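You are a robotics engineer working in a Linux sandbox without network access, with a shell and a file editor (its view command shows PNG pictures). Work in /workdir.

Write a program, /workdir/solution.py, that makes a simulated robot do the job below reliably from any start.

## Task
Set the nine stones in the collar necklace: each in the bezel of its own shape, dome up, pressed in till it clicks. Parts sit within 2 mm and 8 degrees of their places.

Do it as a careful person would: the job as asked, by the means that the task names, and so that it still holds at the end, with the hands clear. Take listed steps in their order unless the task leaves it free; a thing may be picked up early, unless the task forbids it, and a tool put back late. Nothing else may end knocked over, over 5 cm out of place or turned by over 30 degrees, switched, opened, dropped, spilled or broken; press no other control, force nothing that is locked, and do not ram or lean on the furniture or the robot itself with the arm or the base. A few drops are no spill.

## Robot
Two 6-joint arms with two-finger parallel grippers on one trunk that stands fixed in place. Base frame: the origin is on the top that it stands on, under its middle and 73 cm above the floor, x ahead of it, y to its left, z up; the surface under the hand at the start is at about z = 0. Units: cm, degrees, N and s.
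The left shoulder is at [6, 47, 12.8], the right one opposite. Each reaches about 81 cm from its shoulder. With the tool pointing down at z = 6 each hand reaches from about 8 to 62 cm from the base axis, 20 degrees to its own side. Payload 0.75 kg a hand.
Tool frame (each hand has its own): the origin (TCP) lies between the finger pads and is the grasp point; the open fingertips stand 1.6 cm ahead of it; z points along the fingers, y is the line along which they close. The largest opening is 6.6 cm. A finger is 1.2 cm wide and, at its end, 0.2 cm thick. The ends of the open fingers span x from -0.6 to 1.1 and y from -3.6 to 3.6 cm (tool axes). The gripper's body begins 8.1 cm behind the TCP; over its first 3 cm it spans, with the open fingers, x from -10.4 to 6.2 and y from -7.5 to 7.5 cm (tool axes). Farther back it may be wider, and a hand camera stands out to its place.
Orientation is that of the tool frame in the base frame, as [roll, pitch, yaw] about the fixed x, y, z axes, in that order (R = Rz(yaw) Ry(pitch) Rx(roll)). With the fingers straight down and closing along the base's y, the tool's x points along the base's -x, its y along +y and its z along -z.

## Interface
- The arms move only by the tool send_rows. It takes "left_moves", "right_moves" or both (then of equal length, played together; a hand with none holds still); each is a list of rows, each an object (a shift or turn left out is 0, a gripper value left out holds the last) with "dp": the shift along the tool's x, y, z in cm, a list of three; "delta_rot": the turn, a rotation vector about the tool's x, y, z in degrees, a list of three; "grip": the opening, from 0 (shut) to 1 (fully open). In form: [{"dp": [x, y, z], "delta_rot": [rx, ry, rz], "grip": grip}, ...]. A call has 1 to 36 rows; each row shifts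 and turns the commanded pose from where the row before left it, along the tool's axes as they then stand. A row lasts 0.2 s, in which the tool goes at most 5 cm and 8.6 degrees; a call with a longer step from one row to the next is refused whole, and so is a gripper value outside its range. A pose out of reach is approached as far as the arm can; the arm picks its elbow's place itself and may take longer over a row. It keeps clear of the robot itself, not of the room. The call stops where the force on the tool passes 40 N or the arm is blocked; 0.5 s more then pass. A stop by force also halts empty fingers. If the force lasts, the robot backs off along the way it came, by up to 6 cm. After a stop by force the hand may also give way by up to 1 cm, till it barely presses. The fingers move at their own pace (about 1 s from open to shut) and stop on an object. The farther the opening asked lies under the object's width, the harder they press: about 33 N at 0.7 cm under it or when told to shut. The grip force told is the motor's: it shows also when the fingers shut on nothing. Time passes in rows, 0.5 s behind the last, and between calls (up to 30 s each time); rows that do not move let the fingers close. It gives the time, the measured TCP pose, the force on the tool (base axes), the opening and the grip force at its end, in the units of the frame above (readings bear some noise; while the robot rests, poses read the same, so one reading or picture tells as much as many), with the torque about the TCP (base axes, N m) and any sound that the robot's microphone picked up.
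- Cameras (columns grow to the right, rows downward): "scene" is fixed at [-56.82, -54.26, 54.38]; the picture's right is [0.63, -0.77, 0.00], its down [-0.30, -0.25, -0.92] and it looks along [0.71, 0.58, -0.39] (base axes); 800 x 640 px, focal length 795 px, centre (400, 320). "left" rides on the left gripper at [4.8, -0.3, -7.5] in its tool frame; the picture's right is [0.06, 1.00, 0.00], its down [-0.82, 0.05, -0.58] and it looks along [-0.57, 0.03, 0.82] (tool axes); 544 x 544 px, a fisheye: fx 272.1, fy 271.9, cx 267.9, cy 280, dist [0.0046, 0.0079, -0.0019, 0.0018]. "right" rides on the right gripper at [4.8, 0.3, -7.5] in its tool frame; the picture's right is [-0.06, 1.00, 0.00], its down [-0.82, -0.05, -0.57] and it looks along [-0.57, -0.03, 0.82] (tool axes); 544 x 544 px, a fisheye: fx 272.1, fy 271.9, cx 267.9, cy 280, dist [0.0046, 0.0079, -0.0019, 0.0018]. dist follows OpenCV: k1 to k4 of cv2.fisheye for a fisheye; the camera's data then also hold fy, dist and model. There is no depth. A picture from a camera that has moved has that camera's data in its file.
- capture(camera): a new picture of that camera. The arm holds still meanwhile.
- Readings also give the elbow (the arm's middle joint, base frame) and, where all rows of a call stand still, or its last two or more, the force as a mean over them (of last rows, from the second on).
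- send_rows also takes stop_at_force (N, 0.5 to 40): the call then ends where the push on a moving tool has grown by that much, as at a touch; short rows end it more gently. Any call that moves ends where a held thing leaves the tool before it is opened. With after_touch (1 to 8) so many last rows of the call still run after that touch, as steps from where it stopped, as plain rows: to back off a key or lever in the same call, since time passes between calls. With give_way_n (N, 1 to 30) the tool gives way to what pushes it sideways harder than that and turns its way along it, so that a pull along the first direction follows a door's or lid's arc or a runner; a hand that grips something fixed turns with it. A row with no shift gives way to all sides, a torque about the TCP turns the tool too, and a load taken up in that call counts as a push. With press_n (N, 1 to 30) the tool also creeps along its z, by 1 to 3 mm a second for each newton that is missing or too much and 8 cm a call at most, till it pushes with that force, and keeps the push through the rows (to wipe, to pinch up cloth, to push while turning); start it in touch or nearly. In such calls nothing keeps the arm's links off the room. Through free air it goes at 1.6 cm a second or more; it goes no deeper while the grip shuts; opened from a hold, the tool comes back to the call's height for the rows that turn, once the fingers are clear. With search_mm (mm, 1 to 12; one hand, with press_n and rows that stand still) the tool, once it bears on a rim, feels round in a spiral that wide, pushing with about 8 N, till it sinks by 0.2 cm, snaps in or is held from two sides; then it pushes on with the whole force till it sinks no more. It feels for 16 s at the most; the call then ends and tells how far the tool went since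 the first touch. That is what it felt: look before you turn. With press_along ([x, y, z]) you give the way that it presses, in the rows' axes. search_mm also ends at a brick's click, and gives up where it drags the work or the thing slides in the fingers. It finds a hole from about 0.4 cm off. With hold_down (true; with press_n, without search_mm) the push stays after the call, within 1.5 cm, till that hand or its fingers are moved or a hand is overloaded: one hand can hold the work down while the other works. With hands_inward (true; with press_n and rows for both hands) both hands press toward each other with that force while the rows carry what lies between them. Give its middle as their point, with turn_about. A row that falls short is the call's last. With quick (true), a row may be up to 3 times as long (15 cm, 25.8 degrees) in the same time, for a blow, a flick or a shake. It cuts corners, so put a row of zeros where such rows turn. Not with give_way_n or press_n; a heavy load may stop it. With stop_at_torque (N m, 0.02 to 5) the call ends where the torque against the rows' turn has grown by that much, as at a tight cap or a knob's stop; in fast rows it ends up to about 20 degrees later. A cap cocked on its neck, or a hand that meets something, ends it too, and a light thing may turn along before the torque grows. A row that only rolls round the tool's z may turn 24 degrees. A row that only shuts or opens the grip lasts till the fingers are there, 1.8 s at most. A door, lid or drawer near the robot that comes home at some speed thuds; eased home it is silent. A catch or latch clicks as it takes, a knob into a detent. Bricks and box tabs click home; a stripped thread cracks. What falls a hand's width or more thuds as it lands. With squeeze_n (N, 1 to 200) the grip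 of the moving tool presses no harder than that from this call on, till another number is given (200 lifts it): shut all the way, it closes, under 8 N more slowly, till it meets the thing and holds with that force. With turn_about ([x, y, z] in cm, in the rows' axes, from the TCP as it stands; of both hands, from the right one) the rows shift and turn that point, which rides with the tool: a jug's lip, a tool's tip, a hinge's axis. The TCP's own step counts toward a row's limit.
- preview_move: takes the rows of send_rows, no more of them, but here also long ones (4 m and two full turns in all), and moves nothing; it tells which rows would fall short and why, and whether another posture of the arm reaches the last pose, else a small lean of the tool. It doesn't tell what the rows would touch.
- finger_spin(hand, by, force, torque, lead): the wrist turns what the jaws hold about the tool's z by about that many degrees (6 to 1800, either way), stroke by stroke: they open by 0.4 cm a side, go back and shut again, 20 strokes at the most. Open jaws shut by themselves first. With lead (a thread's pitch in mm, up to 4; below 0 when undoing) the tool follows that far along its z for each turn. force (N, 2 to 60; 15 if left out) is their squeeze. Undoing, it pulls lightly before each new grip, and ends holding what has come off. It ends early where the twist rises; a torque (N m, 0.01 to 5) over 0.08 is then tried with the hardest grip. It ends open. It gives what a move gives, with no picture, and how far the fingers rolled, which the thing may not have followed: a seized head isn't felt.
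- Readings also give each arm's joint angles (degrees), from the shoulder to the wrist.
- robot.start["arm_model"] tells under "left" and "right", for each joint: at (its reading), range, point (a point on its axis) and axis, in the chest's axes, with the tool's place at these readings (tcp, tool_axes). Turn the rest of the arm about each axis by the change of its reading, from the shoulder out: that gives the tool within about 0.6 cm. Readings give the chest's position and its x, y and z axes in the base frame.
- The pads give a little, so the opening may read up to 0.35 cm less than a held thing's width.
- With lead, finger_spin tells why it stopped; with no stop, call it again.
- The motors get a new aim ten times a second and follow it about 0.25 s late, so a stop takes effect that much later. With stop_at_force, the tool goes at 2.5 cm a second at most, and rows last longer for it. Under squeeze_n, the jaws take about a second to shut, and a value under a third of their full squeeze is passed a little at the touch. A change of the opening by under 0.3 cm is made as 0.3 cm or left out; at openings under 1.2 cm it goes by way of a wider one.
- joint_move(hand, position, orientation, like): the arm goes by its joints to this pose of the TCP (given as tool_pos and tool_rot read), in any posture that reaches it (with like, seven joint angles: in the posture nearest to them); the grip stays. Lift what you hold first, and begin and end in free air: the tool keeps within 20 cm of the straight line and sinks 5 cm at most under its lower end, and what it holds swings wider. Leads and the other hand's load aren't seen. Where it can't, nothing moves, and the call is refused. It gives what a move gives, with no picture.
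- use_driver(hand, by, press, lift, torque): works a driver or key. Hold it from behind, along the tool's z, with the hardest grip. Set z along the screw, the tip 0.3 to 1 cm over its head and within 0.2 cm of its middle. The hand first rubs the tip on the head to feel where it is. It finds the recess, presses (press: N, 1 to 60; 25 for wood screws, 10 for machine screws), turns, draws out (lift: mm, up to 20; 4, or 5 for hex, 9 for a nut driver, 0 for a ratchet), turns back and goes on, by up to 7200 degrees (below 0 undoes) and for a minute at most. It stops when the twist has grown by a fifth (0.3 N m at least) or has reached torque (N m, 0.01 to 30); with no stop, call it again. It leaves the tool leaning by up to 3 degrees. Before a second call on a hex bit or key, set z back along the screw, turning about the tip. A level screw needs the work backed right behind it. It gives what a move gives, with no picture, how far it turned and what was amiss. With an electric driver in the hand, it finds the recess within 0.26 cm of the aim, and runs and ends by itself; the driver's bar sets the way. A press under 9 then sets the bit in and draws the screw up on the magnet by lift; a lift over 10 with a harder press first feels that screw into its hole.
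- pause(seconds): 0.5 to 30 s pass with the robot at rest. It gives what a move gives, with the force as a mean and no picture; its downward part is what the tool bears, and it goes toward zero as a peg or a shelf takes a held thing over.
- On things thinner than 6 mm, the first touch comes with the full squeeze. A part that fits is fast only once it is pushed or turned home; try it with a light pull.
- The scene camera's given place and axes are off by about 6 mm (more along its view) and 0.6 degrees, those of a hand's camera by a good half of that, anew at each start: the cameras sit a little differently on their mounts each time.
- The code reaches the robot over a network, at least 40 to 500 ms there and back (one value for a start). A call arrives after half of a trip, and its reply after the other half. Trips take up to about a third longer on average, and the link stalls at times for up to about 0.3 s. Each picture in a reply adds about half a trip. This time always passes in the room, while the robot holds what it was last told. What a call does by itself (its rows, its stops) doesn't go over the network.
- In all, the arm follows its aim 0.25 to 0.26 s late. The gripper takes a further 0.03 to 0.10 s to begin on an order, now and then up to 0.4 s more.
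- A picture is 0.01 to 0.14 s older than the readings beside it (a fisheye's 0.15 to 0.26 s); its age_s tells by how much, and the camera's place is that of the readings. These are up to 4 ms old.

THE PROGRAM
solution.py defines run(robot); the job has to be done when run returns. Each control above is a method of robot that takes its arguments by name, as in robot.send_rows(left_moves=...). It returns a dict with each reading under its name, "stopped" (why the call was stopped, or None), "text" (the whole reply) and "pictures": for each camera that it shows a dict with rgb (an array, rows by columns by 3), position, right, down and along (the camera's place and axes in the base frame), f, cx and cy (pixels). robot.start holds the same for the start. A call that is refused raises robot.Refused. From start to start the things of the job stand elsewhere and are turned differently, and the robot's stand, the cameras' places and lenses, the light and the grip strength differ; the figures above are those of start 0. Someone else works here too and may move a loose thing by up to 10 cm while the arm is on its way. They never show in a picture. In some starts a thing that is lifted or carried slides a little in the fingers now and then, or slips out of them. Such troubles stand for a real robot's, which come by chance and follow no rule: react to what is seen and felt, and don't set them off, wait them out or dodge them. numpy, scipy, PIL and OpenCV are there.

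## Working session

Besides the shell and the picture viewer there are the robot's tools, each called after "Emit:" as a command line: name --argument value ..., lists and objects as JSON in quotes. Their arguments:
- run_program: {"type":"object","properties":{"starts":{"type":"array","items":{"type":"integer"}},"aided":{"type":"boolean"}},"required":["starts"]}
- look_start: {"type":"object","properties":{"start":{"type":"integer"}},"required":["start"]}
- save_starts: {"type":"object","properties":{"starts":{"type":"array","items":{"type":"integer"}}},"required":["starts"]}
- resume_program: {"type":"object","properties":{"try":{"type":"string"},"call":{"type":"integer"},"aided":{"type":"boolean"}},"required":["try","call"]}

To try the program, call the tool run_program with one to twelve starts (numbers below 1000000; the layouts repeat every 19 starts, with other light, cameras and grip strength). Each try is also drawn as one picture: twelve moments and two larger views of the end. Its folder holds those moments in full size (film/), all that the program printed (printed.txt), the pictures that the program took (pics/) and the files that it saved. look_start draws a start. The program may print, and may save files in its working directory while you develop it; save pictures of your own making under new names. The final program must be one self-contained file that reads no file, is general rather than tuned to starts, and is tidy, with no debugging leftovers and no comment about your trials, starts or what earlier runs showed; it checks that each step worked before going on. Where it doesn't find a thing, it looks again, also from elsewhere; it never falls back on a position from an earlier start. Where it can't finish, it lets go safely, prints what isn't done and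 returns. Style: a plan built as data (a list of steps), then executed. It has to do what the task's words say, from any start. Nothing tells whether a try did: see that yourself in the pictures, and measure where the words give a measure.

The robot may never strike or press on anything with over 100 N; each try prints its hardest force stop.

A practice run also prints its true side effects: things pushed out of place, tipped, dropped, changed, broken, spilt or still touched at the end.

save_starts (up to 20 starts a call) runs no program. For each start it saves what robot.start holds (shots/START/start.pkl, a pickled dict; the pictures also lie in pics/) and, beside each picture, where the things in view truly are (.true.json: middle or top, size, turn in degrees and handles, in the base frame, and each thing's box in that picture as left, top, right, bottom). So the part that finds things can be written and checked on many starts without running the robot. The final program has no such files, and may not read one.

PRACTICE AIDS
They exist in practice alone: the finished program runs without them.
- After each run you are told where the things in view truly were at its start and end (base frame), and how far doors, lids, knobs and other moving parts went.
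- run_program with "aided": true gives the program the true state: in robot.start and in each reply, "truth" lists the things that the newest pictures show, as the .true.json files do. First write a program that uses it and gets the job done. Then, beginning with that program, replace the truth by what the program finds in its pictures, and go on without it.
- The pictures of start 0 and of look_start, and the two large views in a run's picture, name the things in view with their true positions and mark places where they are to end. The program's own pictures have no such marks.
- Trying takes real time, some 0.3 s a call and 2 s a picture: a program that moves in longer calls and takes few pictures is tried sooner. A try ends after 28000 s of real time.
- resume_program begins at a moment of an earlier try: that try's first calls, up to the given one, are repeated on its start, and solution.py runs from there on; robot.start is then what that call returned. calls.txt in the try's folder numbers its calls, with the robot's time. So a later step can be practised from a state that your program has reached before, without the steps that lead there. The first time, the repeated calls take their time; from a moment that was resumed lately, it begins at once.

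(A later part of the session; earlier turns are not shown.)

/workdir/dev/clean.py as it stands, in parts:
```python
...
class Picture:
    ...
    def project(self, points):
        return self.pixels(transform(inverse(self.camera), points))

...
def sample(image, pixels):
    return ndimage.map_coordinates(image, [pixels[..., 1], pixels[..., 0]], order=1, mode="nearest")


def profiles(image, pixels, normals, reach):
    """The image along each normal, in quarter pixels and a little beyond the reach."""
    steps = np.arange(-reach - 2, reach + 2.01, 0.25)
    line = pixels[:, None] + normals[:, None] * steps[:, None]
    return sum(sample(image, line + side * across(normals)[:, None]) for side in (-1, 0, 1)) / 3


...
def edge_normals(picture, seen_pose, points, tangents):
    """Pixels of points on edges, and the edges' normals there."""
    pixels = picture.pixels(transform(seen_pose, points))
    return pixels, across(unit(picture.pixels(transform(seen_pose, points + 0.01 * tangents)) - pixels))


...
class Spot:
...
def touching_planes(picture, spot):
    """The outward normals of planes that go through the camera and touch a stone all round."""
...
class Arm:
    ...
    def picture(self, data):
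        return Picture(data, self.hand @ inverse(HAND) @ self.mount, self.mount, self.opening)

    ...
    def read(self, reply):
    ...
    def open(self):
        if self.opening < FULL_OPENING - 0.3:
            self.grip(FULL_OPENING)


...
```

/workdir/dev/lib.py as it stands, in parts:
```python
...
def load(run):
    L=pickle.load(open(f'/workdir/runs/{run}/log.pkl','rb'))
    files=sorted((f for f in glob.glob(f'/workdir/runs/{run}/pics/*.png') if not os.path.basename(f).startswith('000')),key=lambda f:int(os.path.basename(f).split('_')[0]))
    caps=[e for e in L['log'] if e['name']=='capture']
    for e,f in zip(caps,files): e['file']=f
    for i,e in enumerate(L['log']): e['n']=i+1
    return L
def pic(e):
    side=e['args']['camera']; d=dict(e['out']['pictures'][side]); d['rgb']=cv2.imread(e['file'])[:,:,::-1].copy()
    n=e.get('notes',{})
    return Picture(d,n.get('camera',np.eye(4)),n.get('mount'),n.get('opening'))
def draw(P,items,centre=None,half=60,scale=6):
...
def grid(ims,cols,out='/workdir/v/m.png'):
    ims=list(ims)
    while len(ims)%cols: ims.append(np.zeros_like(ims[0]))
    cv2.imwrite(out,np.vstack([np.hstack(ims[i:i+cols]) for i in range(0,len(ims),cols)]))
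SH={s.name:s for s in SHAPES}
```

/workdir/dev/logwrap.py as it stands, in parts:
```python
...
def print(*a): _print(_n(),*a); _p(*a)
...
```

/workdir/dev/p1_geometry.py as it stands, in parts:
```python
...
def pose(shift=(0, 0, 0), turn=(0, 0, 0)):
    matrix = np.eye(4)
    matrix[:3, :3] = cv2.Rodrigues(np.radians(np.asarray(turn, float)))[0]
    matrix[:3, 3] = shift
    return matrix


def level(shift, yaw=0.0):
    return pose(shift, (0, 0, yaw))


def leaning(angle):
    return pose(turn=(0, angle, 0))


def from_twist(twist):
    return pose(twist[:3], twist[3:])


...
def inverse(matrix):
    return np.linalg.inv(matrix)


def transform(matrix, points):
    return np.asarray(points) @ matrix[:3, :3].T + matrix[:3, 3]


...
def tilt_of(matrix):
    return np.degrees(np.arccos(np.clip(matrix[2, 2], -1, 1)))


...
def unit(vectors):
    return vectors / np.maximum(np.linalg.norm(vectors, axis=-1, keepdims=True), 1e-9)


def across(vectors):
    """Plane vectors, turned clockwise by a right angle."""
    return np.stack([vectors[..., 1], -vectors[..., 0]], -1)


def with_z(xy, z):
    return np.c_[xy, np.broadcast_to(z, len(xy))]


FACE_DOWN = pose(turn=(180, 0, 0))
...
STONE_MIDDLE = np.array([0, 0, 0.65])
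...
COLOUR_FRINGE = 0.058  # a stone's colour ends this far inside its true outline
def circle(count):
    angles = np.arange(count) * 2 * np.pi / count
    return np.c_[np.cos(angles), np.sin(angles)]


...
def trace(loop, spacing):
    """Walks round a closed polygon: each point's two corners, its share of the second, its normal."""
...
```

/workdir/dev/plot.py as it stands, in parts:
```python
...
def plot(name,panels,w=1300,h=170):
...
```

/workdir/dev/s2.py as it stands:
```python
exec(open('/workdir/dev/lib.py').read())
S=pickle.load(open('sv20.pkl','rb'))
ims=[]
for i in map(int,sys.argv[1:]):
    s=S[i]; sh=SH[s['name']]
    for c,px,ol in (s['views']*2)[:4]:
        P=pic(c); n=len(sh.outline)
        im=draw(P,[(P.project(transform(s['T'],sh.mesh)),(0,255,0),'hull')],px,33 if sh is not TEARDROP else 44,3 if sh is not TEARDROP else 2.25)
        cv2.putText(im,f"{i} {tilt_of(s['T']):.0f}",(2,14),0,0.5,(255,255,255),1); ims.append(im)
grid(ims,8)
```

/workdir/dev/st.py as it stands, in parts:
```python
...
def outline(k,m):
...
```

```bash
cd /workdir/dev; cat lib.py; python3 - <<'E'
exec(open('/workdir/dev/lib.py').read())
S=pickle.load(open('sv20.pkl','rb'))
ab={'pick_up_awkward':'A','set_aside':'S','pick_up':'P','carry':'C','lower_in':'L','check_seat':'K','press':'R','find_stones':'F','locate':'l','SNAP':'*','put_down':'D'}
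last=None
for i,s in enumerate(S):
    m=transform(s['T'],STONE_MIDDLE)
    print(('\n'+s['run']+'\n' if s['run']!=last else '')+f"[{i} {s['name'][:3]} {len(s['views'])}v {m[2]:.1f} {tilt_of(s['T']):.0f} .{s['mis']*1000:03.0f}]",end=' '); last=s['run']
E
```

```text
import pickle,sys,glob,os,json,numpy as np
exec(''.join(open('/workdir/dev/'+f).read() for f in ('p1_geometry.py','p2_vision.py','p3_arm.py','p4_job.py')))
np.set_printoptions(precision=2,suppress=True,linewidth=200)
def load(run):
    L=pickle.load(open(f'/workdir/runs/{run}/log.pkl','rb'))
    files=sorted((f for f in glob.glob(f'/workdir/runs/{run}/pics/*.png') if not os.path.basename(f).startswith('000')),key=lambda f:int(os.path.basename(f).split('_')[0]))
    caps=[e for e in L['log'] if e['name']=='capture']
    for e,f in zip(caps,files): e['file']=f
    for i,e in enumerate(L['log']): e['n']=i+1
    return L
def pic(e):
    side=e['args']['camera']; d=dict(e['out']['pictures'][side]); d['rgb']=cv2.imread(e['file'])[:,:,::-1].copy()
    n=e.get('notes',{})
    return Picture(d,n.get('camera',np.eye(4)),n.get('mount'),n.get('opening'))
def draw(P,items,centre=None,half=60,scale=6):
    c=np.array(centre if centre is not None else (272,272)); o=np.clip(np.round(c-half),0,544-2*half).astype(int)
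    im=cv2.resize(np.uint8(P.rgb[o[1]:o[1]+2*half,o[0]:o[0]+2*half,::-1]),None,fx=scale,fy=scale,interpolation=cv2.INTER_CUBIC)
    for px,col,kind in items:
        p=(px-o+.5)*scale-.5
        if kind=='hull': cv2.polylines(im,[np.int32(cv2.convexHull(np.float32(p))*8)],True,col,1,cv2.LINE_AA,3)
        else:
            for x in p: cv2.circle(im,(int(x[0]),int(x[1])),1,col,-1)
    return im
def grid(ims,cols,out='/workdir/v/m.png'):
    ims=list(ims)
    while len(ims)%cols: ims.append(np.zeros_like(ims[0]))
    cv2.imwrite(out,np.vstack([np.hstack(ims[i:i+cols]) for i in range(0,len(ims),cols)]))
SH={s.name:s for s in SHAPES}

020_start1
[0 tea 5v 3.3 22 .023] [1 tea 4v 3.0 0 .020] [2 ova 4v 1.6 89 .038] [3 hex 4v 1.6 176 .042] [4 hex 4v 3.3 137 .021] [5 hex 4v 3.2 175 .039] [6 hex 4v 3.4 92 .029] [7 hex 4v 2.9 0 .016] [8 ova 2v 1.5 82 .033] [9 ova 4v 1.6 86 .040] [10 ova 4v 1.6 90 .039] [11 ova 4v 3.1 97 .047] [12 ova 4v 2.9 178 .027] [13 rou 4v 1.5 178 .016] [14 rou 4v 1.5 180 .016] [15 rou 4v 1.5 179 .015] [16 rou 4v 1.5 179 .018] [17 rou 4v 1.5 179 .021] 
020_start17
[18 ova 4v 3.0 172 .026] [19 ova 4v 3.2 92 .046] [20 ova 4v 3.1 1 .027] [21 ova 4v 1.4 180 .028] [22 ova 4v 2.9 178 .028] [23 ova 4v 2.9 178 .028] [24 ova 4v 3.1 91 .044] [25 ova 4v 2.9 179 .026] [26 ova 4v 3.3 92 .041] [27 ova 4v 2.9 179 .027] [28 ova 4v 2.9 178 .027] [29 ova 4v 2.9 180 .025] [30 ova 4v 2.9 178 .028] [31 squ 5v 1.7 92 .037] [32 squ 5v 3.0 2 .017] [33 hex 5v 1.5 180 .020] [34 hex 5v 1.4 180 .018] [35 hex 5v 3.4 86 .040] [36 hex 5v 3.0 1 .030] [37 squ 4v 1.3 177 .027] [38 squ 5v 3.1 2 .024] [39 squ 4v 3.1 2 .015] [40 hex 4v 1.4 175 .020] [41 hex 5v 3.1 1 .027] 
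020_start18
[42 squ 4v 3.2 179 .037] [43 squ 4v 3.5 92 .036] [44 squ 5v 2.9 2 .035] [45 squ 5v 1.5 3 .027] [46 hex 4v 1.4 178 .020] [47 hex 4v 3.4 92 .030] [48 hex 4v 3.0 3 .018] [49 rou 5v 1.7 133 .029] [50 rou 5v 3.3 136 .030] [51 rou 5v 3.3 90 .024] [52 rou 5v 3.0 2 .013] [53 hex 5v 1.3 178 .022] [54 hex 4v 3.0 178 .015] [55 hex 5v 3.4 91 .030] [56 hex 5v 3.0 2 .019] [57 rou 4v 1.4 1 .018] [58 rou 5v 3.0 179 .012] [59 rou 5v 3.2 91 .020] [60 rou 2v 3.1 178 .013] [61 rou 5v 3.3 91 .019] [62 rou 5v 3.0 179 .014] [63 rou 5v 3.2 93 .019] [64 rou 5v 3.0 179 .016] [65 rou 5v 3.2 93 .021] [66 rou 5v 3.0 179 .015] 
020_start3
[67 ova 4v 3.0 178 .055] [68 rou 5v 1.5 178 .011] [69 rou 4v 3.2 93 .018] [70 rou 4v 3.0 1 .015] [71 rou 4v 3.1 180 .020] [72 rou 4v 3.3 92 .020] [73 rou 4v 3.0 180 .013] [74 rou 4v 3.2 92 .020] [75 rou 4v 3.1 178 .017] [76 rou 4v 3.3 92 .018] [77 rou 4v 3.3 89 .018] [78 rou 4v 3.0 1 .016] [79 squ 4v 1.7 8 .045] [80 squ 4v 3.1 174 .039] [81 squ 4v 3.3 92 .026] [82 squ 4v 2.9 2 .017] [83 hex 4v 3.5 22 .019] [84 hex 4v 3.0 179 .015] [85 hex 4v 3.4 89 .028] [86 hex 4v 3.1 127 .064] [87 hex 4v 3.2 98 .066] [88 hex 4v 3.1 144 .062] [89 hex 4v 3.2 101 .065] [90 hex 4v 3.1 131 .064] [91 hex 4v 3.2 98 .064] 
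020_start5
[92 tea 4v 1.9 26 .025] [93 tea 4v 2.8 180 .018] [94 tea 4v 2.8 179 .019] [95 tea 4v 3.0 1 .017] [96 ova 4v 3.0 0 .017] [97 squ 5v 1.7 93 .041] [98 squ 4v 3.0 1 .015] [99 hex 4v 1.5 178 .022] [100 hex 4v 3.4 91 .043] [101 hex 4v 3.1 122 .063] [102 hex 4v 3.2 125 .061] [103 hex 4v 3.2 177 .046] [104 ova 4v 1.5 1 .015] [105 squ 4v 0.5 179 .016] [106 squ 4v 3.2 179 .041] [107 squ 4v 3.3 91 .025] [108 squ 4v 2.9 0 .016] [109 squ 4v 2.9 1 .014] [110 rou 4v 1.4 178 .012] [111 rou 4v 3.2 94 .019] [112 rou 4v 3.0 1 .015] [113 hex 5v 1.4 0 .018] [114 hex 4v 2.9 2 .016] [115 hex 4v 3.0 179 .016] [116 hex 4v 3.4 91 .046] [117 hex 4v 3.0 176 .017] [118 hex 4v 3.4 90 .020] [119 hex 4v 3.0 179 .018] [120 hex 4v 3.3 90 .049] [121 hex 4v 2.9 1 .016] [122 rou 5v 1.5 179 .020] [123 rou 4v 3.3 91 .018] [124 rou 4v 3.0 3 .014] 
020_start8
[125 hex 4v 1.6 93 .041] [126 hex 4v 3.4 91 .042] [127 hex 4v 3.0 1 .021] [128 squ 4v 1.8 157 .049] [129 squ 5v 3.3 90 .025] [130 squ 4v 3.0 1 .017] [131 hex 5v 1.4 176 .019] [132 hex 4v 3.0 179 .018] [133 hex 2v 3.7 93 .035] [134 hex 4v 3.2 175 .039] [135 hex 4v 3.4 92 .028] [136 hex 4v 3.0 1 .018] [137 rou 4v 1.6 136 .023] [138 rou 4v 3.2 5 .040] [139 rou 5v 3.2 0 .036] [140 rou 5v 3.3 177 .035] [141 rou 4v 3.3 89 .018] [142 rou 4v 3.0 179 .014] [143 rou 4v 3.3 93 .020] [144 rou 5v 3.0 2 .012] [145 tea 4v 1.3 178 .017] [146 tea 4v 3.0 1 .016] 
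```

```bash
cd /workdir/dev; python3 s2.py 3 2 5 6 42 43 67 66 79 81 86 93 128 129 138 141
```

```text
(no output)
```

View /workdir/v/m.png

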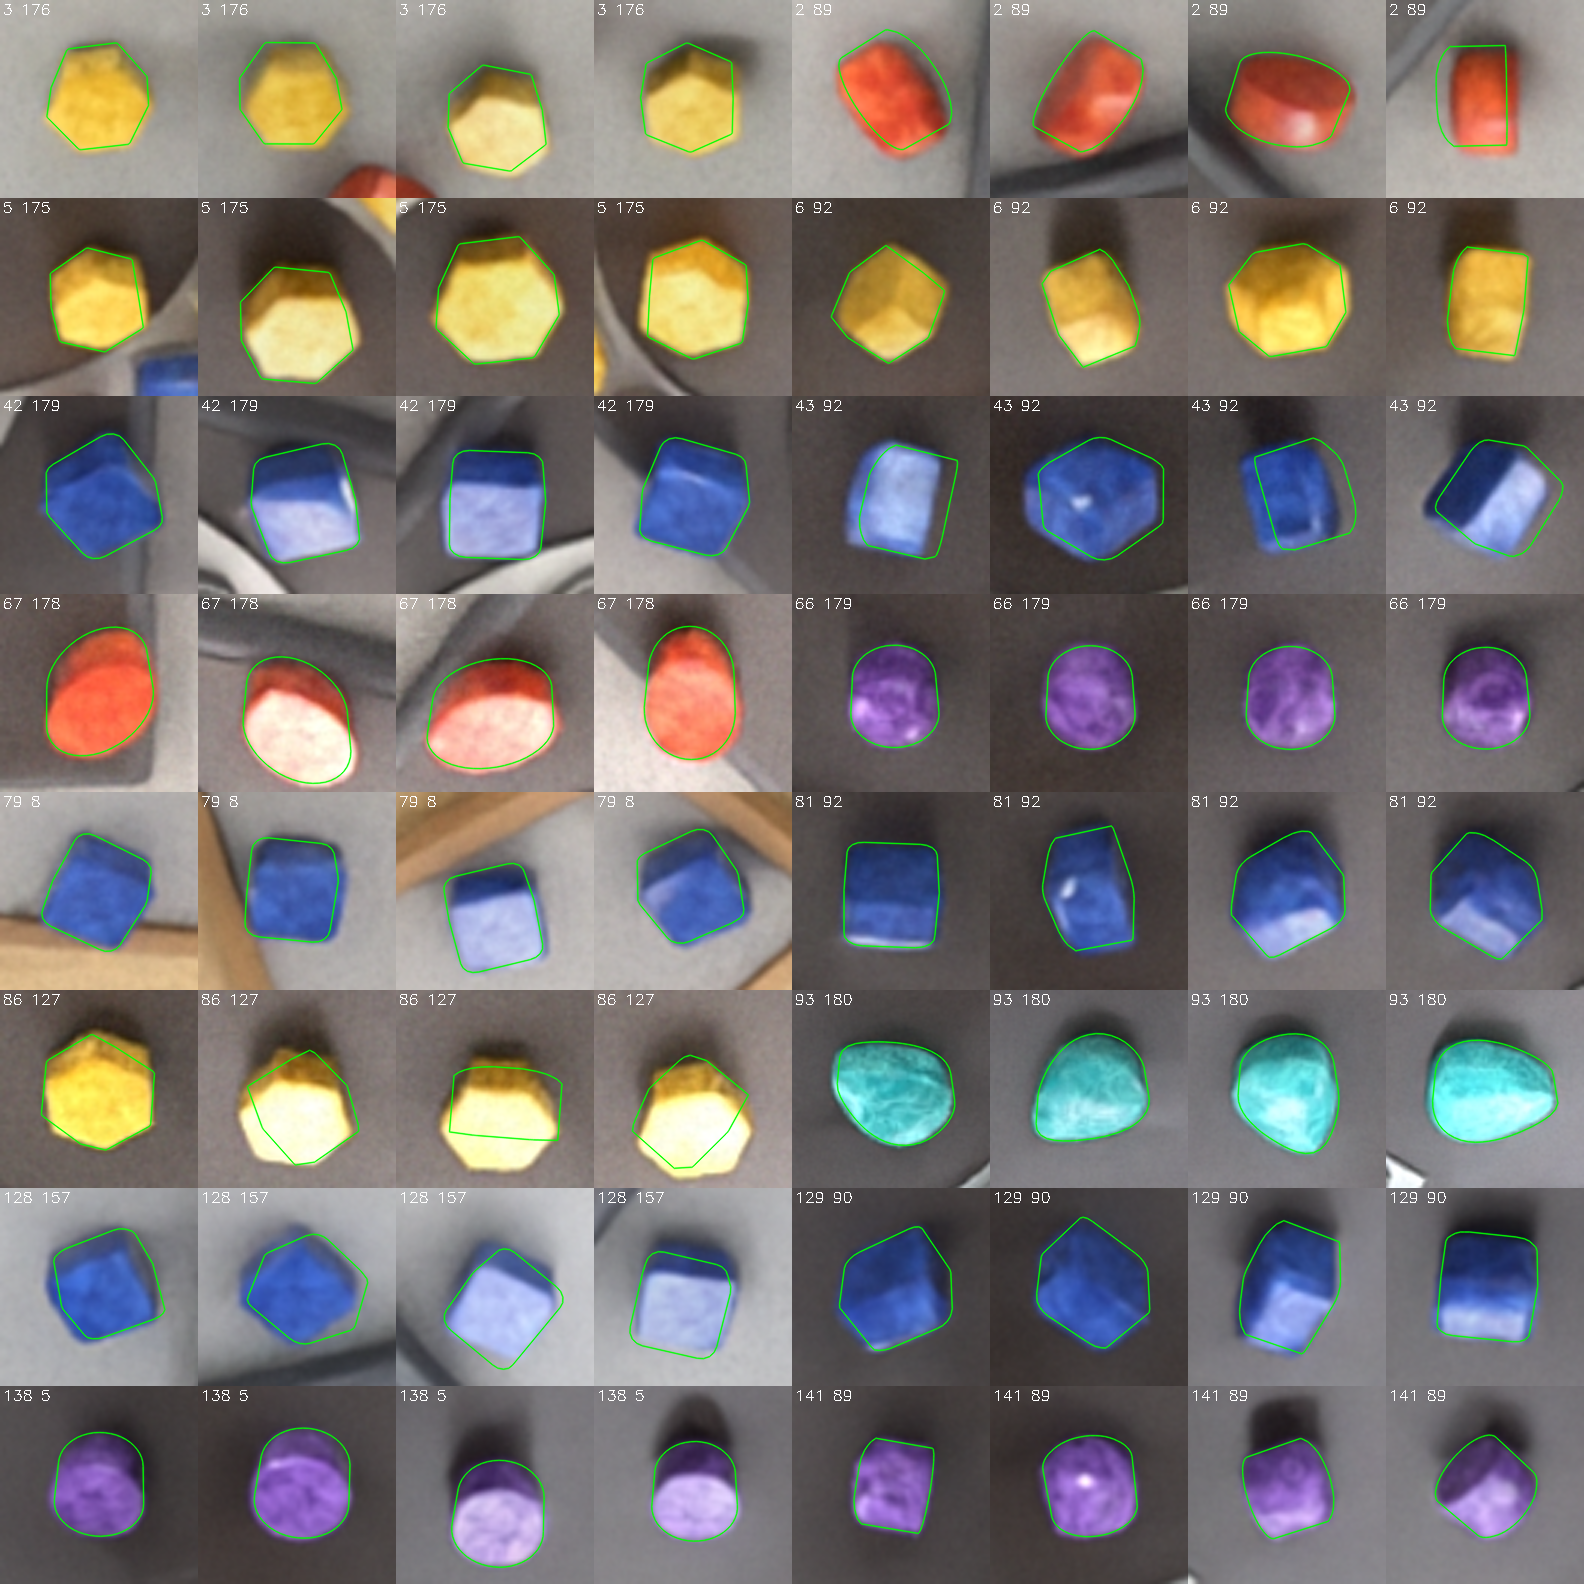

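```bash
cd /workdir/dev; cat > s3.py <<'E'
exec(open('/workdir/dev/lib.py').read())
S=pickle.load(open('sv20.pkl','rb'))
DOWN={3,5,42,67,79,80,*range(86,92),101,102,103,106,128,134,138,139,140}
# hue / saturation / value of the pale faces
for i in (86,101,5,67,42,138):
    s=S[i]; sh=SH[s['name']]
    for c,px,ol in s['views']:
        P=pic(c); m=P.project(transform(s['T'],STONE_MIDDLE)+[0,0,.7]); u,v=np.round(m).astype(int)
        hsv=cv2.cvtColor(cv2.blur(P.rgb,(5,5))/255,cv2.COLOR_RGB2HSV)
        print(i,s['name'][:3],hsv[v,u],P.rgb[v,u],end=' | ')
    print()
E
python3 s3.py; nproc
```

```text
86 hex [52.38  0.65  1.  ] [255. 235.  92.] | 86 hex [60.28  0.1   1.  ] [255. 254. 229.] | 86 hex [60.3   0.16  1.  ] [252. 253. 211.] | 86 hex [60.87  0.1   1.  ] [252. 254. 228.] | 
101 hex [44.06  0.68  0.94] [237. 194.  74.] | 101 hex [56.78  0.18  0.99] [254. 251. 208.] | 101 hex [59.71  0.16  1.  ] [255. 255. 215.] | 101 hex [60.    0.16  1.  ] [253. 254. 211.] | 
5 hex [45.91  0.64  1.  ] [252. 211.  87.] | 5 hex [51.01  0.34  0.95] [243. 230. 161.] | 5 hex [49.92  0.5   0.93] [236. 215. 115.] | 5 hex [50.87  0.45  0.96] [244. 227. 135.] | 
67 ova [11.41  0.72  1.  ] [254. 106.  71.] | 67 ova [31.    0.14  1.  ] [255. 239. 223.] | 67 ova [12.78  0.26  0.99] [255. 203. 188.] | 67 ova [11.92  0.57  1.  ] [255. 140. 110.] | 
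42 squ [225.13   0.67   0.62] [ 48.  74. 153.] | 42 squ [234.77   0.15   0.93] [205. 208. 238.] | 42 squ [233.31   0.27   0.87] [161. 167. 220.] | 42 squ [225.29   0.61   0.7 ] [ 68.  95. 178.] | 
138 rou [266.53   0.53   0.68] [122.  82. 174.] | 138 rou [266.17   0.53   0.75] [134.  91. 191.] | 138 rou [262.09   0.28   0.88] [179. 157. 220.] | 138 rou [260.97   0.28   0.91] [187. 166. 230.] | 
2
```

```bash
cd /workdir/runs; for r in 020_start3 020_start8; do echo == $r; grep -n "Setback\|survey\|STEP press" $r/trace.txt | cut -c1-150 | head -0; done; grep -n "didn't click\|isn't in its" 020_*/trace.txt 019_*/trace.txt | cut -c1-160; echo; grep -h "Setback" 020_*/trace.txt | sed 's/[0-9.\-]\+//g' | sort | uniq -c | sort -rn
```

```text
== 020_start3
== 020_start8
020_start3/trace.txt:633:Setback: the square stone didn't click.
020_start8/trace.txt:773:Setback: the round stone didn't click.
020_start8/trace.txt:838:Setback: the round stone didn't click.
019_start18/trace.txt:233:Setback: a oval stone didn't click.
019_start18/trace.txt:253:Setback: a oval stone didn't click.
019_start18/trace.txt:273:Setback: a oval stone didn't click.
019_start18/trace.txt:293:Setback: a oval stone didn't click.
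019_start18/trace.txt:313:Setback: a oval stone didn't click.

     36 Setback: the round stone lies awkwardly
     33 Setback: the hexagonal stone lies awkwardly
     22 Setback: the left hand can't get over [ ]
     19 Setback: the oval stone lies awkwardly
     12 Setback: the square stone lies awkwardly
      9 Setback: the hexagonal stone isn't where it was
      7 Setback: the left hand came down on something
      6 Setback: the left arm doesn't reach [    ]
      5 Setback: the teardrop stone lies awkwardly
      5 Setback: INJECTED drop square [   ]
      4 Setback: INJECTED drop hexagonal [    ]
      3 Setback: INJECTED drop round [    ]
      2 Setback: the round stone didn't click
      2 Setback: INJECTED drop teardrop [     ]
      2 Setback: INJECTED drop oval [    ]
      2 Setback: INJECTED drop oval [     ]
      2 Setback: INJECTED drop hexagonal [   ]
      1 Setback: the square stone isn't where it was
      1 Setback: the square stone didn't click
      1 Setback: the round stone isn't where it was
      1 Setback: the right hand came down on something
      1 Setback: the left hand has no way to [   ]
      1 Setback: the grip on the round stone failed
      1 Setback: INJECTED drop teardrop [   ]
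      1 Setback: INJECTED drop square [    ]
      1 Setback: INJECTED drop square [      ]
      1 Setback: INJECTED drop round [     ]
      1 Setback: INJECTED drop hexagonal [     ]
```

```bash
cd /workdir/dev; cat > s4.py <<'E'
exec(open('/workdir/dev/lib.py').read())
S=pickle.load(open('sv20.pkl','rb'))
def with_glare(picture, outline):
    patches = cv2.findContours(np.uint8(cv2.blur(picture.grey, (3, 3)) + cv2.blur(picture.rgb.max(2),(3,3)) > 400), cv2.RETR_EXTERNAL, cv2.CHAIN_APPROX_NONE)[0]
    size = np.ptp(outline, axis=0).max()
    middle=outline.mean(0)
    patches = [patch[:, 0] for patch in patches if np.linalg.norm(patch[:,0]-middle,axis=1).max() < 1.2 * size and
               max(cv2.pointPolygonTest(np.float32(outline),(float(u),float(v)),True) for u,v in patch[:,0]) > -2]
    return cv2.convexHull(np.float32(np.vstack([outline, *patches])))[:, 0]
ims=[]
for i,s in enumerate(S):
    for c,px,ol in s['views']:
        P=pic(c); o=with_glare(P,ol)
        g=cv2.contourArea(np.float32(o))/cv2.contourArea(np.float32(ol))
        if g>1.03:
            im=draw(P,[(ol,(0,255,0),'hull'),(o,(0,0,255),'hull')],px,48,1.5)
            cv2.putText(im,f"{i}",(2,14),0,0.5,(255,255,255),1); ims.append(im)
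print(len(ims)); grid(ims[:99],11)
E
python3 s4.py
```

```text
101
```

View /workdir/v/m.png

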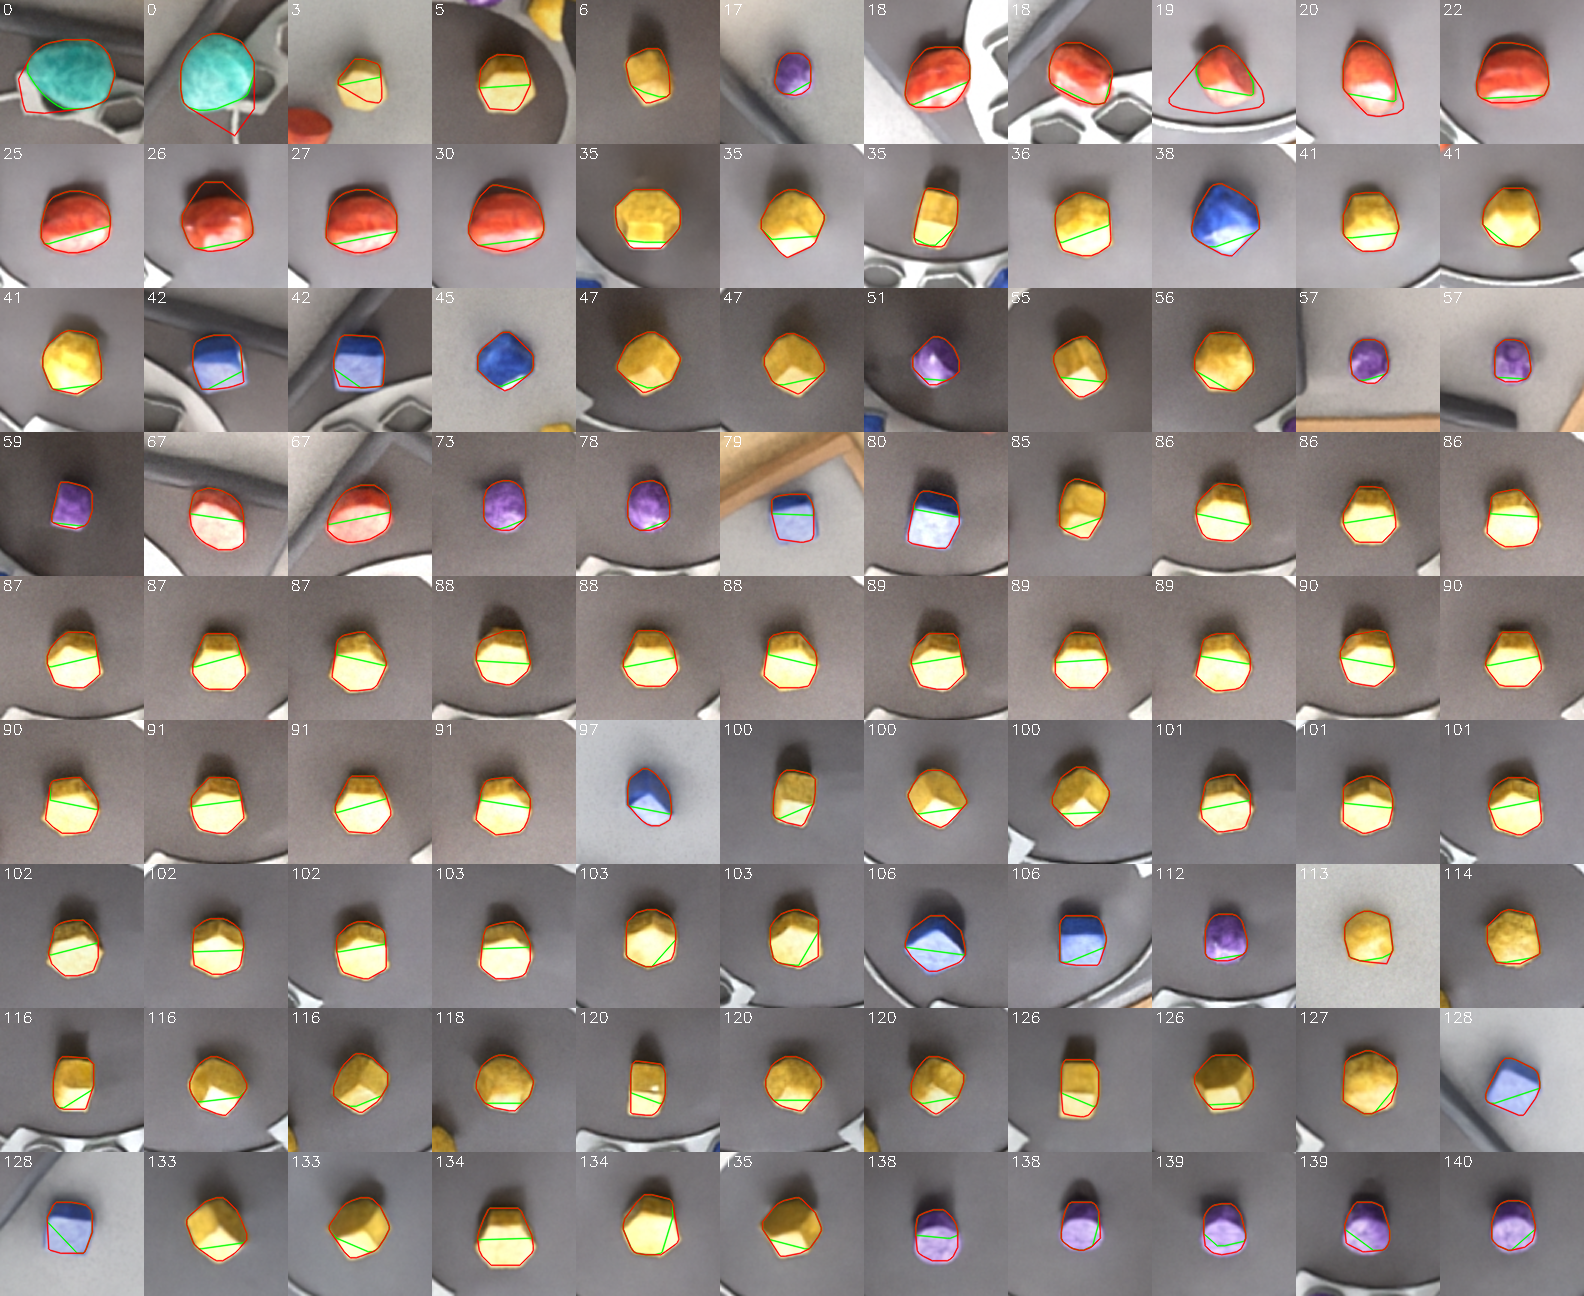

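```bash
cd /workdir/dev; cat > s5.py <<'E'
exec(open('/workdir/dev/lib.py').read())
from multiprocessing import Pool
import time
S=pickle.load(open('sv20.pkl','rb'))
def with_glare(picture, spot):
    tint = unit(np.array([np.median(sample(plane, (spot.outline + spot.pixel) / 2)) for plane in picture.chroma]))
    pale = (cv2.blur(picture.grey + picture.rgb.max(2), (3, 3)) > 370) & (cv2.blur(np.tensordot(tint, picture.chroma, 1), (3, 3)) > 12)
    patches = [patch[:, 0] for patch in cv2.findContours(np.uint8(pale), cv2.RETR_LIST, cv2.CHAIN_APPROX_NONE)[0]]
    size = np.ptp(spot.outline, axis=0).max()
    patches = [patch for patch in patches if np.linalg.norm(patch-spot.pixel,axis=1).max() < 1.2 * size and
               max(cv2.pointPolygonTest(np.float32(spot.outline),(float(u),float(v)),True) for u,v in patch) > -1]
    return cv2.convexHull(np.float32(np.vstack([spot.outline, *patches])))[:, 0].astype(float)
def fit(shape, views):
    planes = np.array([touching_planes(*view) for view in views])
    depths = np.array([normals @ picture.camera[:3, 3] for normals, (picture, _) in zip(planes, views)])
    planes = planes.reshape(-1, 3)
    shift_forgiven = np.eye(36) - 0.8 * circle(36) @ circle(36).T / 18
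    def gaps(place): return np.max(transform(place, shape.mesh) @ planes.T, axis=0) - depths.ravel()
    def misses(place): return (gaps(place).reshape(depths.shape) @ shift_forgiven).ravel()
    def misfit(place): return np.minimum(abs(misses(place)), 0.1).mean()
    def refined(start):
        twist = optimize.least_squares(lambda twist: misses(start @ from_twist(twist)), np.zeros(6), loss="cauchy",
                                       f_scale=0.04, x_scale=[1, 1, 1, 50, 50, 50], max_nfev=25).x
        return start @ from_twist(twist)
    fits = []
    for tilt in range(0, 181, 30):
        turns = [level((0, 0, 0), yaw) @ leaning(tilt) @ level((0, 0, 0), spin)
                 for yaw in range(0, 360, 20) for spin in range(0, shape.period, 15)]
        starts = [pose(-np.linalg.lstsq(planes, gaps(turn), rcond=None)[0]) @ turn for turn in turns]
        fits += map(refined, sorted(starts, key=misfit)[:4])
    best = min(fits, key=misfit)
    twin = refined(best@pose(2*STONE_MIDDLE)@FACE_DOWN)
    return best,misfit(best),twin,misfit(twin),planes,depths
def one(s):
    sh=SH[s['name']]; V=[]
    for c,px,ol in s['views']:
        P=pic(c); V.append((P,Spot(px,with_glare(P,Spot(px,ol)))))
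    return fit(sh,V),[v[1].outline for v in V]
if __name__=='__main__':
    t=time.time()
    with Pool(2) as p: R=p.map(one,S)
    pickle.dump(R,open('sv20b.pkl','wb')); print(time.time()-t)
    DOWN={3,5,42,67,79,80,*range(86,92),101,102,103,106,128,134,138,139,140}
    for i,(s,((b,m,t,mt,_,_),_)) in enumerate(zip(S,R)):
        if i in DOWN or 10<tilt_of(s['T'])<170: print(f"[{i}{'D' if i in DOWN else ''} {s['name'][:3]} {tilt_of(s['T']):.0f}>{tilt_of(b):.0f} {'FLIP' if b[:3,2]@s['T'][:3,2]<0 else ''} {transform(b,STONE_MIDDLE)[2]:.1f} {m*1000:.0f}/{mt*1000:.0f}]",end=' ')
E
OMP_NUM_THREADS=1 OPENBLAS_NUM_THREADS=1 python3 s5.py
```

```text
34.52763104438782
[0 tea 22>22  3.3 22/23] [2 ova 89>89  1.6 38/39] [3D hex 176>4 FLIP 1.7 27/27] [4 hex 137>137  3.3 21/21] [5D hex 175>5 FLIP 3.2 21/21] [6 hex 92>92  3.3 24/31] [8 ova 82>82  1.5 33/34] [9 ova 86>86  1.6 40/40] [10 ova 90>90  1.6 39/40] [11 ova 97>97  3.1 47/53] [19 ova 92>90  3.2 28/37] [24 ova 91>91  3.2 43/43] [26 ova 92>93  3.3 38/43] [31 squ 92>91  1.8 27/32] [35 hex 86>86  3.4 29/32] [42D squ 179>180  3.2 25/25] [43 squ 92>92  3.5 36/37] [47 hex 92>92  3.4 22/25] [49 rou 133>133  1.7 29/31] [50 rou 136>136  3.3 30/32] [51 rou 90>89  3.3 23/27] [55 hex 91>92  3.4 23/26] [59 rou 91>91  3.2 19/25] [61 rou 91>91  3.3 19/21] [63 rou 93>93  3.2 18/23] [65 rou 93>93  3.2 21/23] [67D ova 178>176  3.2 47/48] [69 rou 93>93  3.2 18/24] [72 rou 92>92  3.3 20/26] [74 rou 92>93  3.2 17/21] [76 rou 92>92  3.3 18/20] [77 rou 89>89  3.3 18/24] [79D squ 8>177 FLIP 1.6 31/31] [80D squ 174>174  3.1 24/25] [81 squ 92>92  3.3 26/28] [83 hex 22>22  3.5 19/20] [85 hex 89>91 FLIP 3.4 22/24] [86D hex 127>1 FLIP 3.3 22/22] [87D hex 98>2 FLIP 3.3 24/24] [88D hex 144>0 FLIP 3.3 22/22] [89D hex 101>177  3.3 21/21] [90D hex 131>1 FLIP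 3.3 21/21] [91D hex 98>180  3.3 23/23] [92 tea 26>26  1.9 25/26] [97 squ 93>93  1.7 29/35] [100 hex 91>93 FLIP 3.4 23/25] [101D hex 122>178  3.3 22/22] [102D hex 125>2 FLIP 3.2 22/22] [103D hex 177>178  3.2 23/23] [106D squ 179>175  3.1 23/23] [107 squ 91>91  3.3 25/30] [111 rou 94>94  3.2 19/22] [116 hex 91>92  3.4 22/25] [118 hex 90>90  3.4 18/22] [120 hex 90>88  3.3 23/27] [123 rou 91>91  3.3 18/22] [125 hex 93>90  1.7 25/30] [126 hex 91>91  3.4 24/28] [128D squ 157>175  1.7 34/34] [129 squ 90>90  3.3 25/31] [133 hex 93>90  3.4 21/22] [134D hex 175>180  3.3 20/20] [135 hex 92>93  3.4 21/27] [137 rou 136>136  1.6 23/24] [138D rou 5>176 FLIP 3.3 25/25] [139D rou 0>0  3.2 25/25] [140D rou 177>1 FLIP 3.2 23/23] [141 rou 89>89  3.3 18/24] [143 rou 93>92  3.3 20/26] 
```

```bash
cd /workdir/dev; cat > s6.py <<'E'
exec(open('/workdir/dev/lib.py').read())
S=pickle.load(open('sv20.pkl','rb')); R=pickle.load(open('sv20b.pkl','rb'))
DOWN={3,5,42,67,79,80,*range(86,92),101,102,103,106,128,134,138,139,140}
PICS=[[pic(c) for c,_,_ in s['views']] for s in S]
def rim_profiles(picture, shape, place, reach=5):
    first, second, share, normals = trace(shape.outline, 0.08)
    rim = with_z(shape.outline[first] * (1 - share) + shape.outline[second] * share - COLOUR_FRINGE*normals, shape.wall[0])
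    seen = inverse(picture.camera) @ place
    to_camera = unit(inverse(seen)[:3, 3] - rim)
    shown = (to_camera[:, 2] < -0.3) & (np.sum(to_camera[:, :2] * normals, axis=1) > 0.3)
    if shown.sum()<8: return None
    pixels, nn = edge_normals(picture, seen, rim[shown], with_z(across(normals[shown]), 0))
    return profiles(np.log(picture.rgb.sum(2)+30), pixels, nn, reach)
if __name__=='__main__':
    import matplotlib; matplotlib.use('Agg'); import matplotlib.pyplot as plt
    flat=[i for i,r in enumerate(R) if not 12<tilt_of(r[0][0])<168]
    ups=[i for i in flat if i not in DOWN]
    sel=sorted(DOWN)[:21]+ups[::3][:27]
    fig,ax=plt.subplots(6,8,figsize=(18,11),sharey=True)
    for a,i in zip(ax.ravel(),sel):
        T=max(R[i][0][0],R[i][0][2],key=tilt_of)
        for P in PICS[i]:
            p=rim_profiles(P,SH[S[i]['name']],T,7)
            if p is not None: p=p.mean(0); a.plot(np.arange(-9,9.01,.25),p-p[36])
        a.set_title(f"{i} {S[i]['name'][:3]} {'DOWN' if i in DOWN else ''} {tilt_of(T):.0f}",fontsize=9)
    plt.tight_layout(); plt.savefig('/workdir/v/m.png',dpi=80)
E
python3 s6.py
```

```text
bash:  6093 Killed                     python3 s6.py
```

View /workdir/v/m.png

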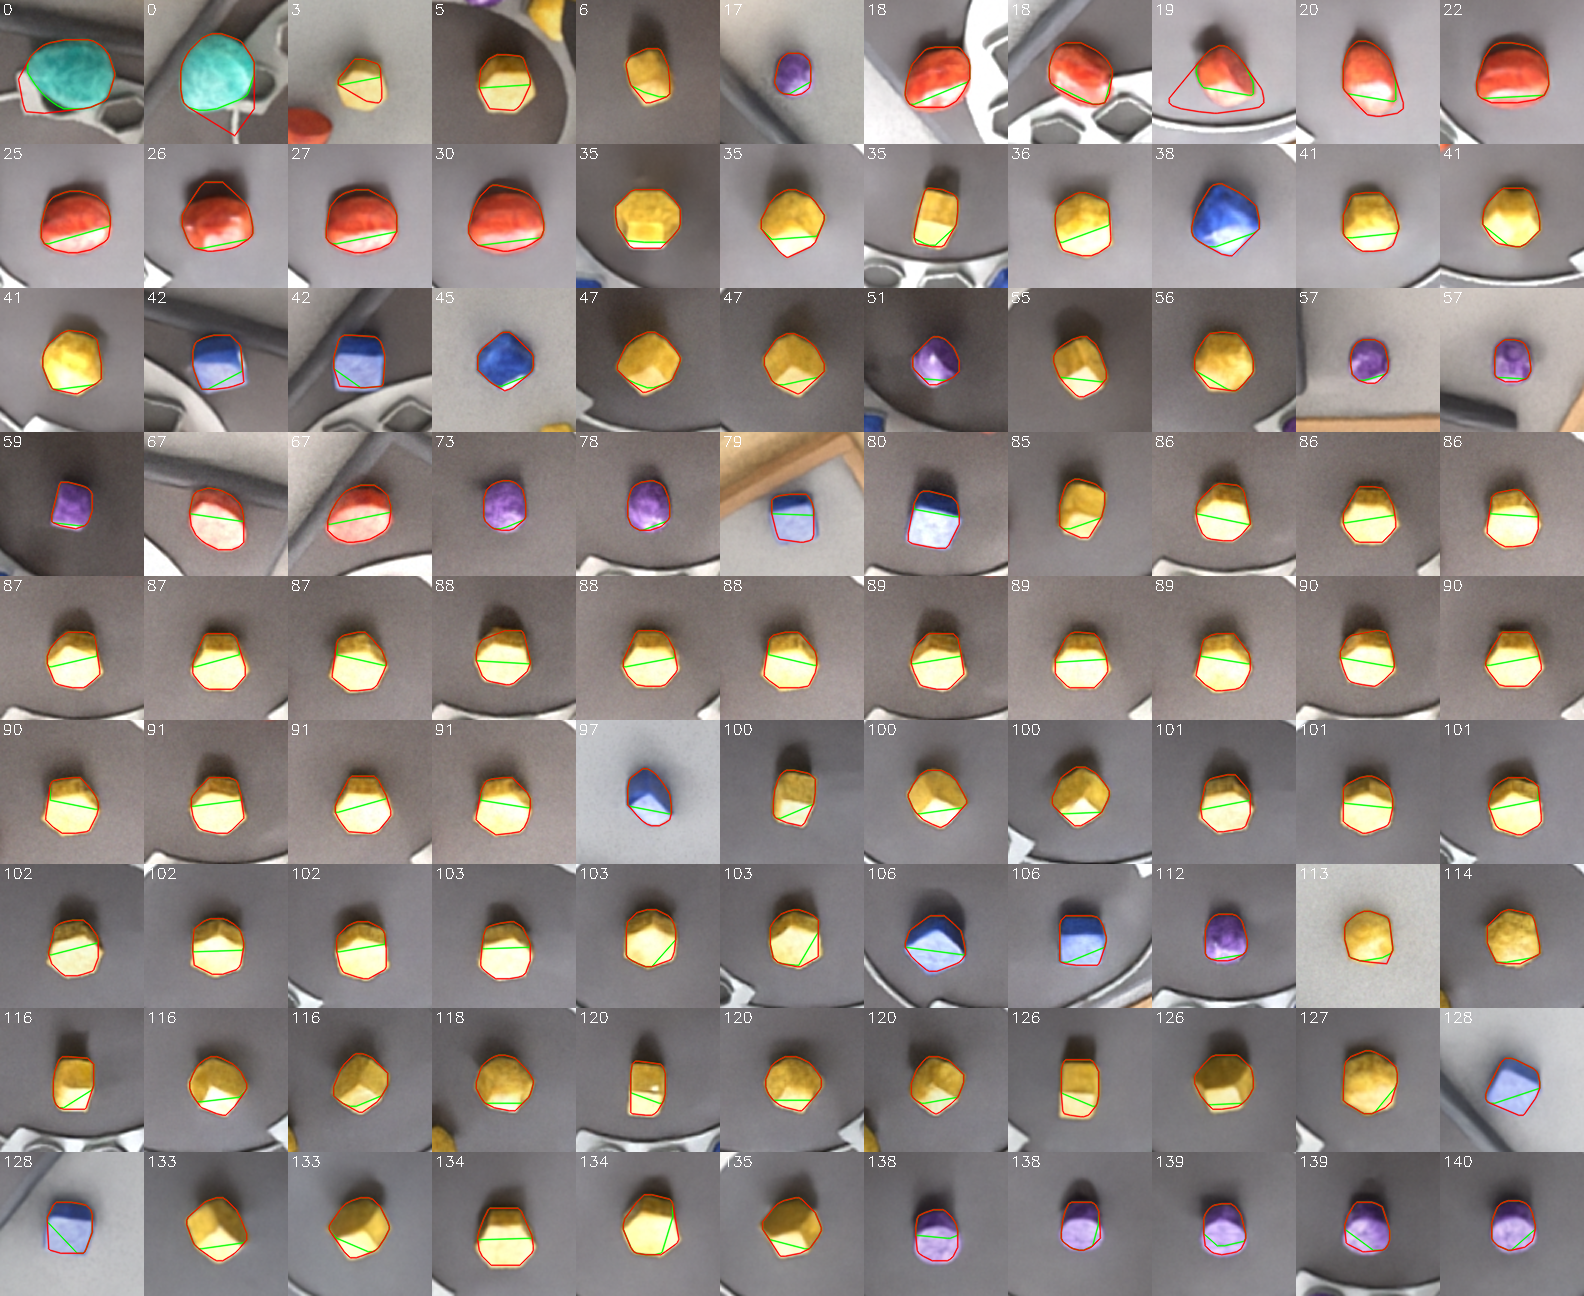

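```bash
cd /workdir/dev; sed -i 's/^PICS=.*/PICS=lambda i:[pic(c) for c,_,_ in S[i]["views"]]/; s/PICS\[i\]/PICS(i)/' s6.py; python3 s6.py
```

```text
Traceback (most recent call last):
  File "/workdir/dev/s6.py", line 15, in <module>
    import matplotlib; matplotlib.use('Agg'); import matplotlib.pyplot as plt
    ^^^^^^^^^^^^^^^^^
ModuleNotFoundError: No module named 'matplotlib'
```

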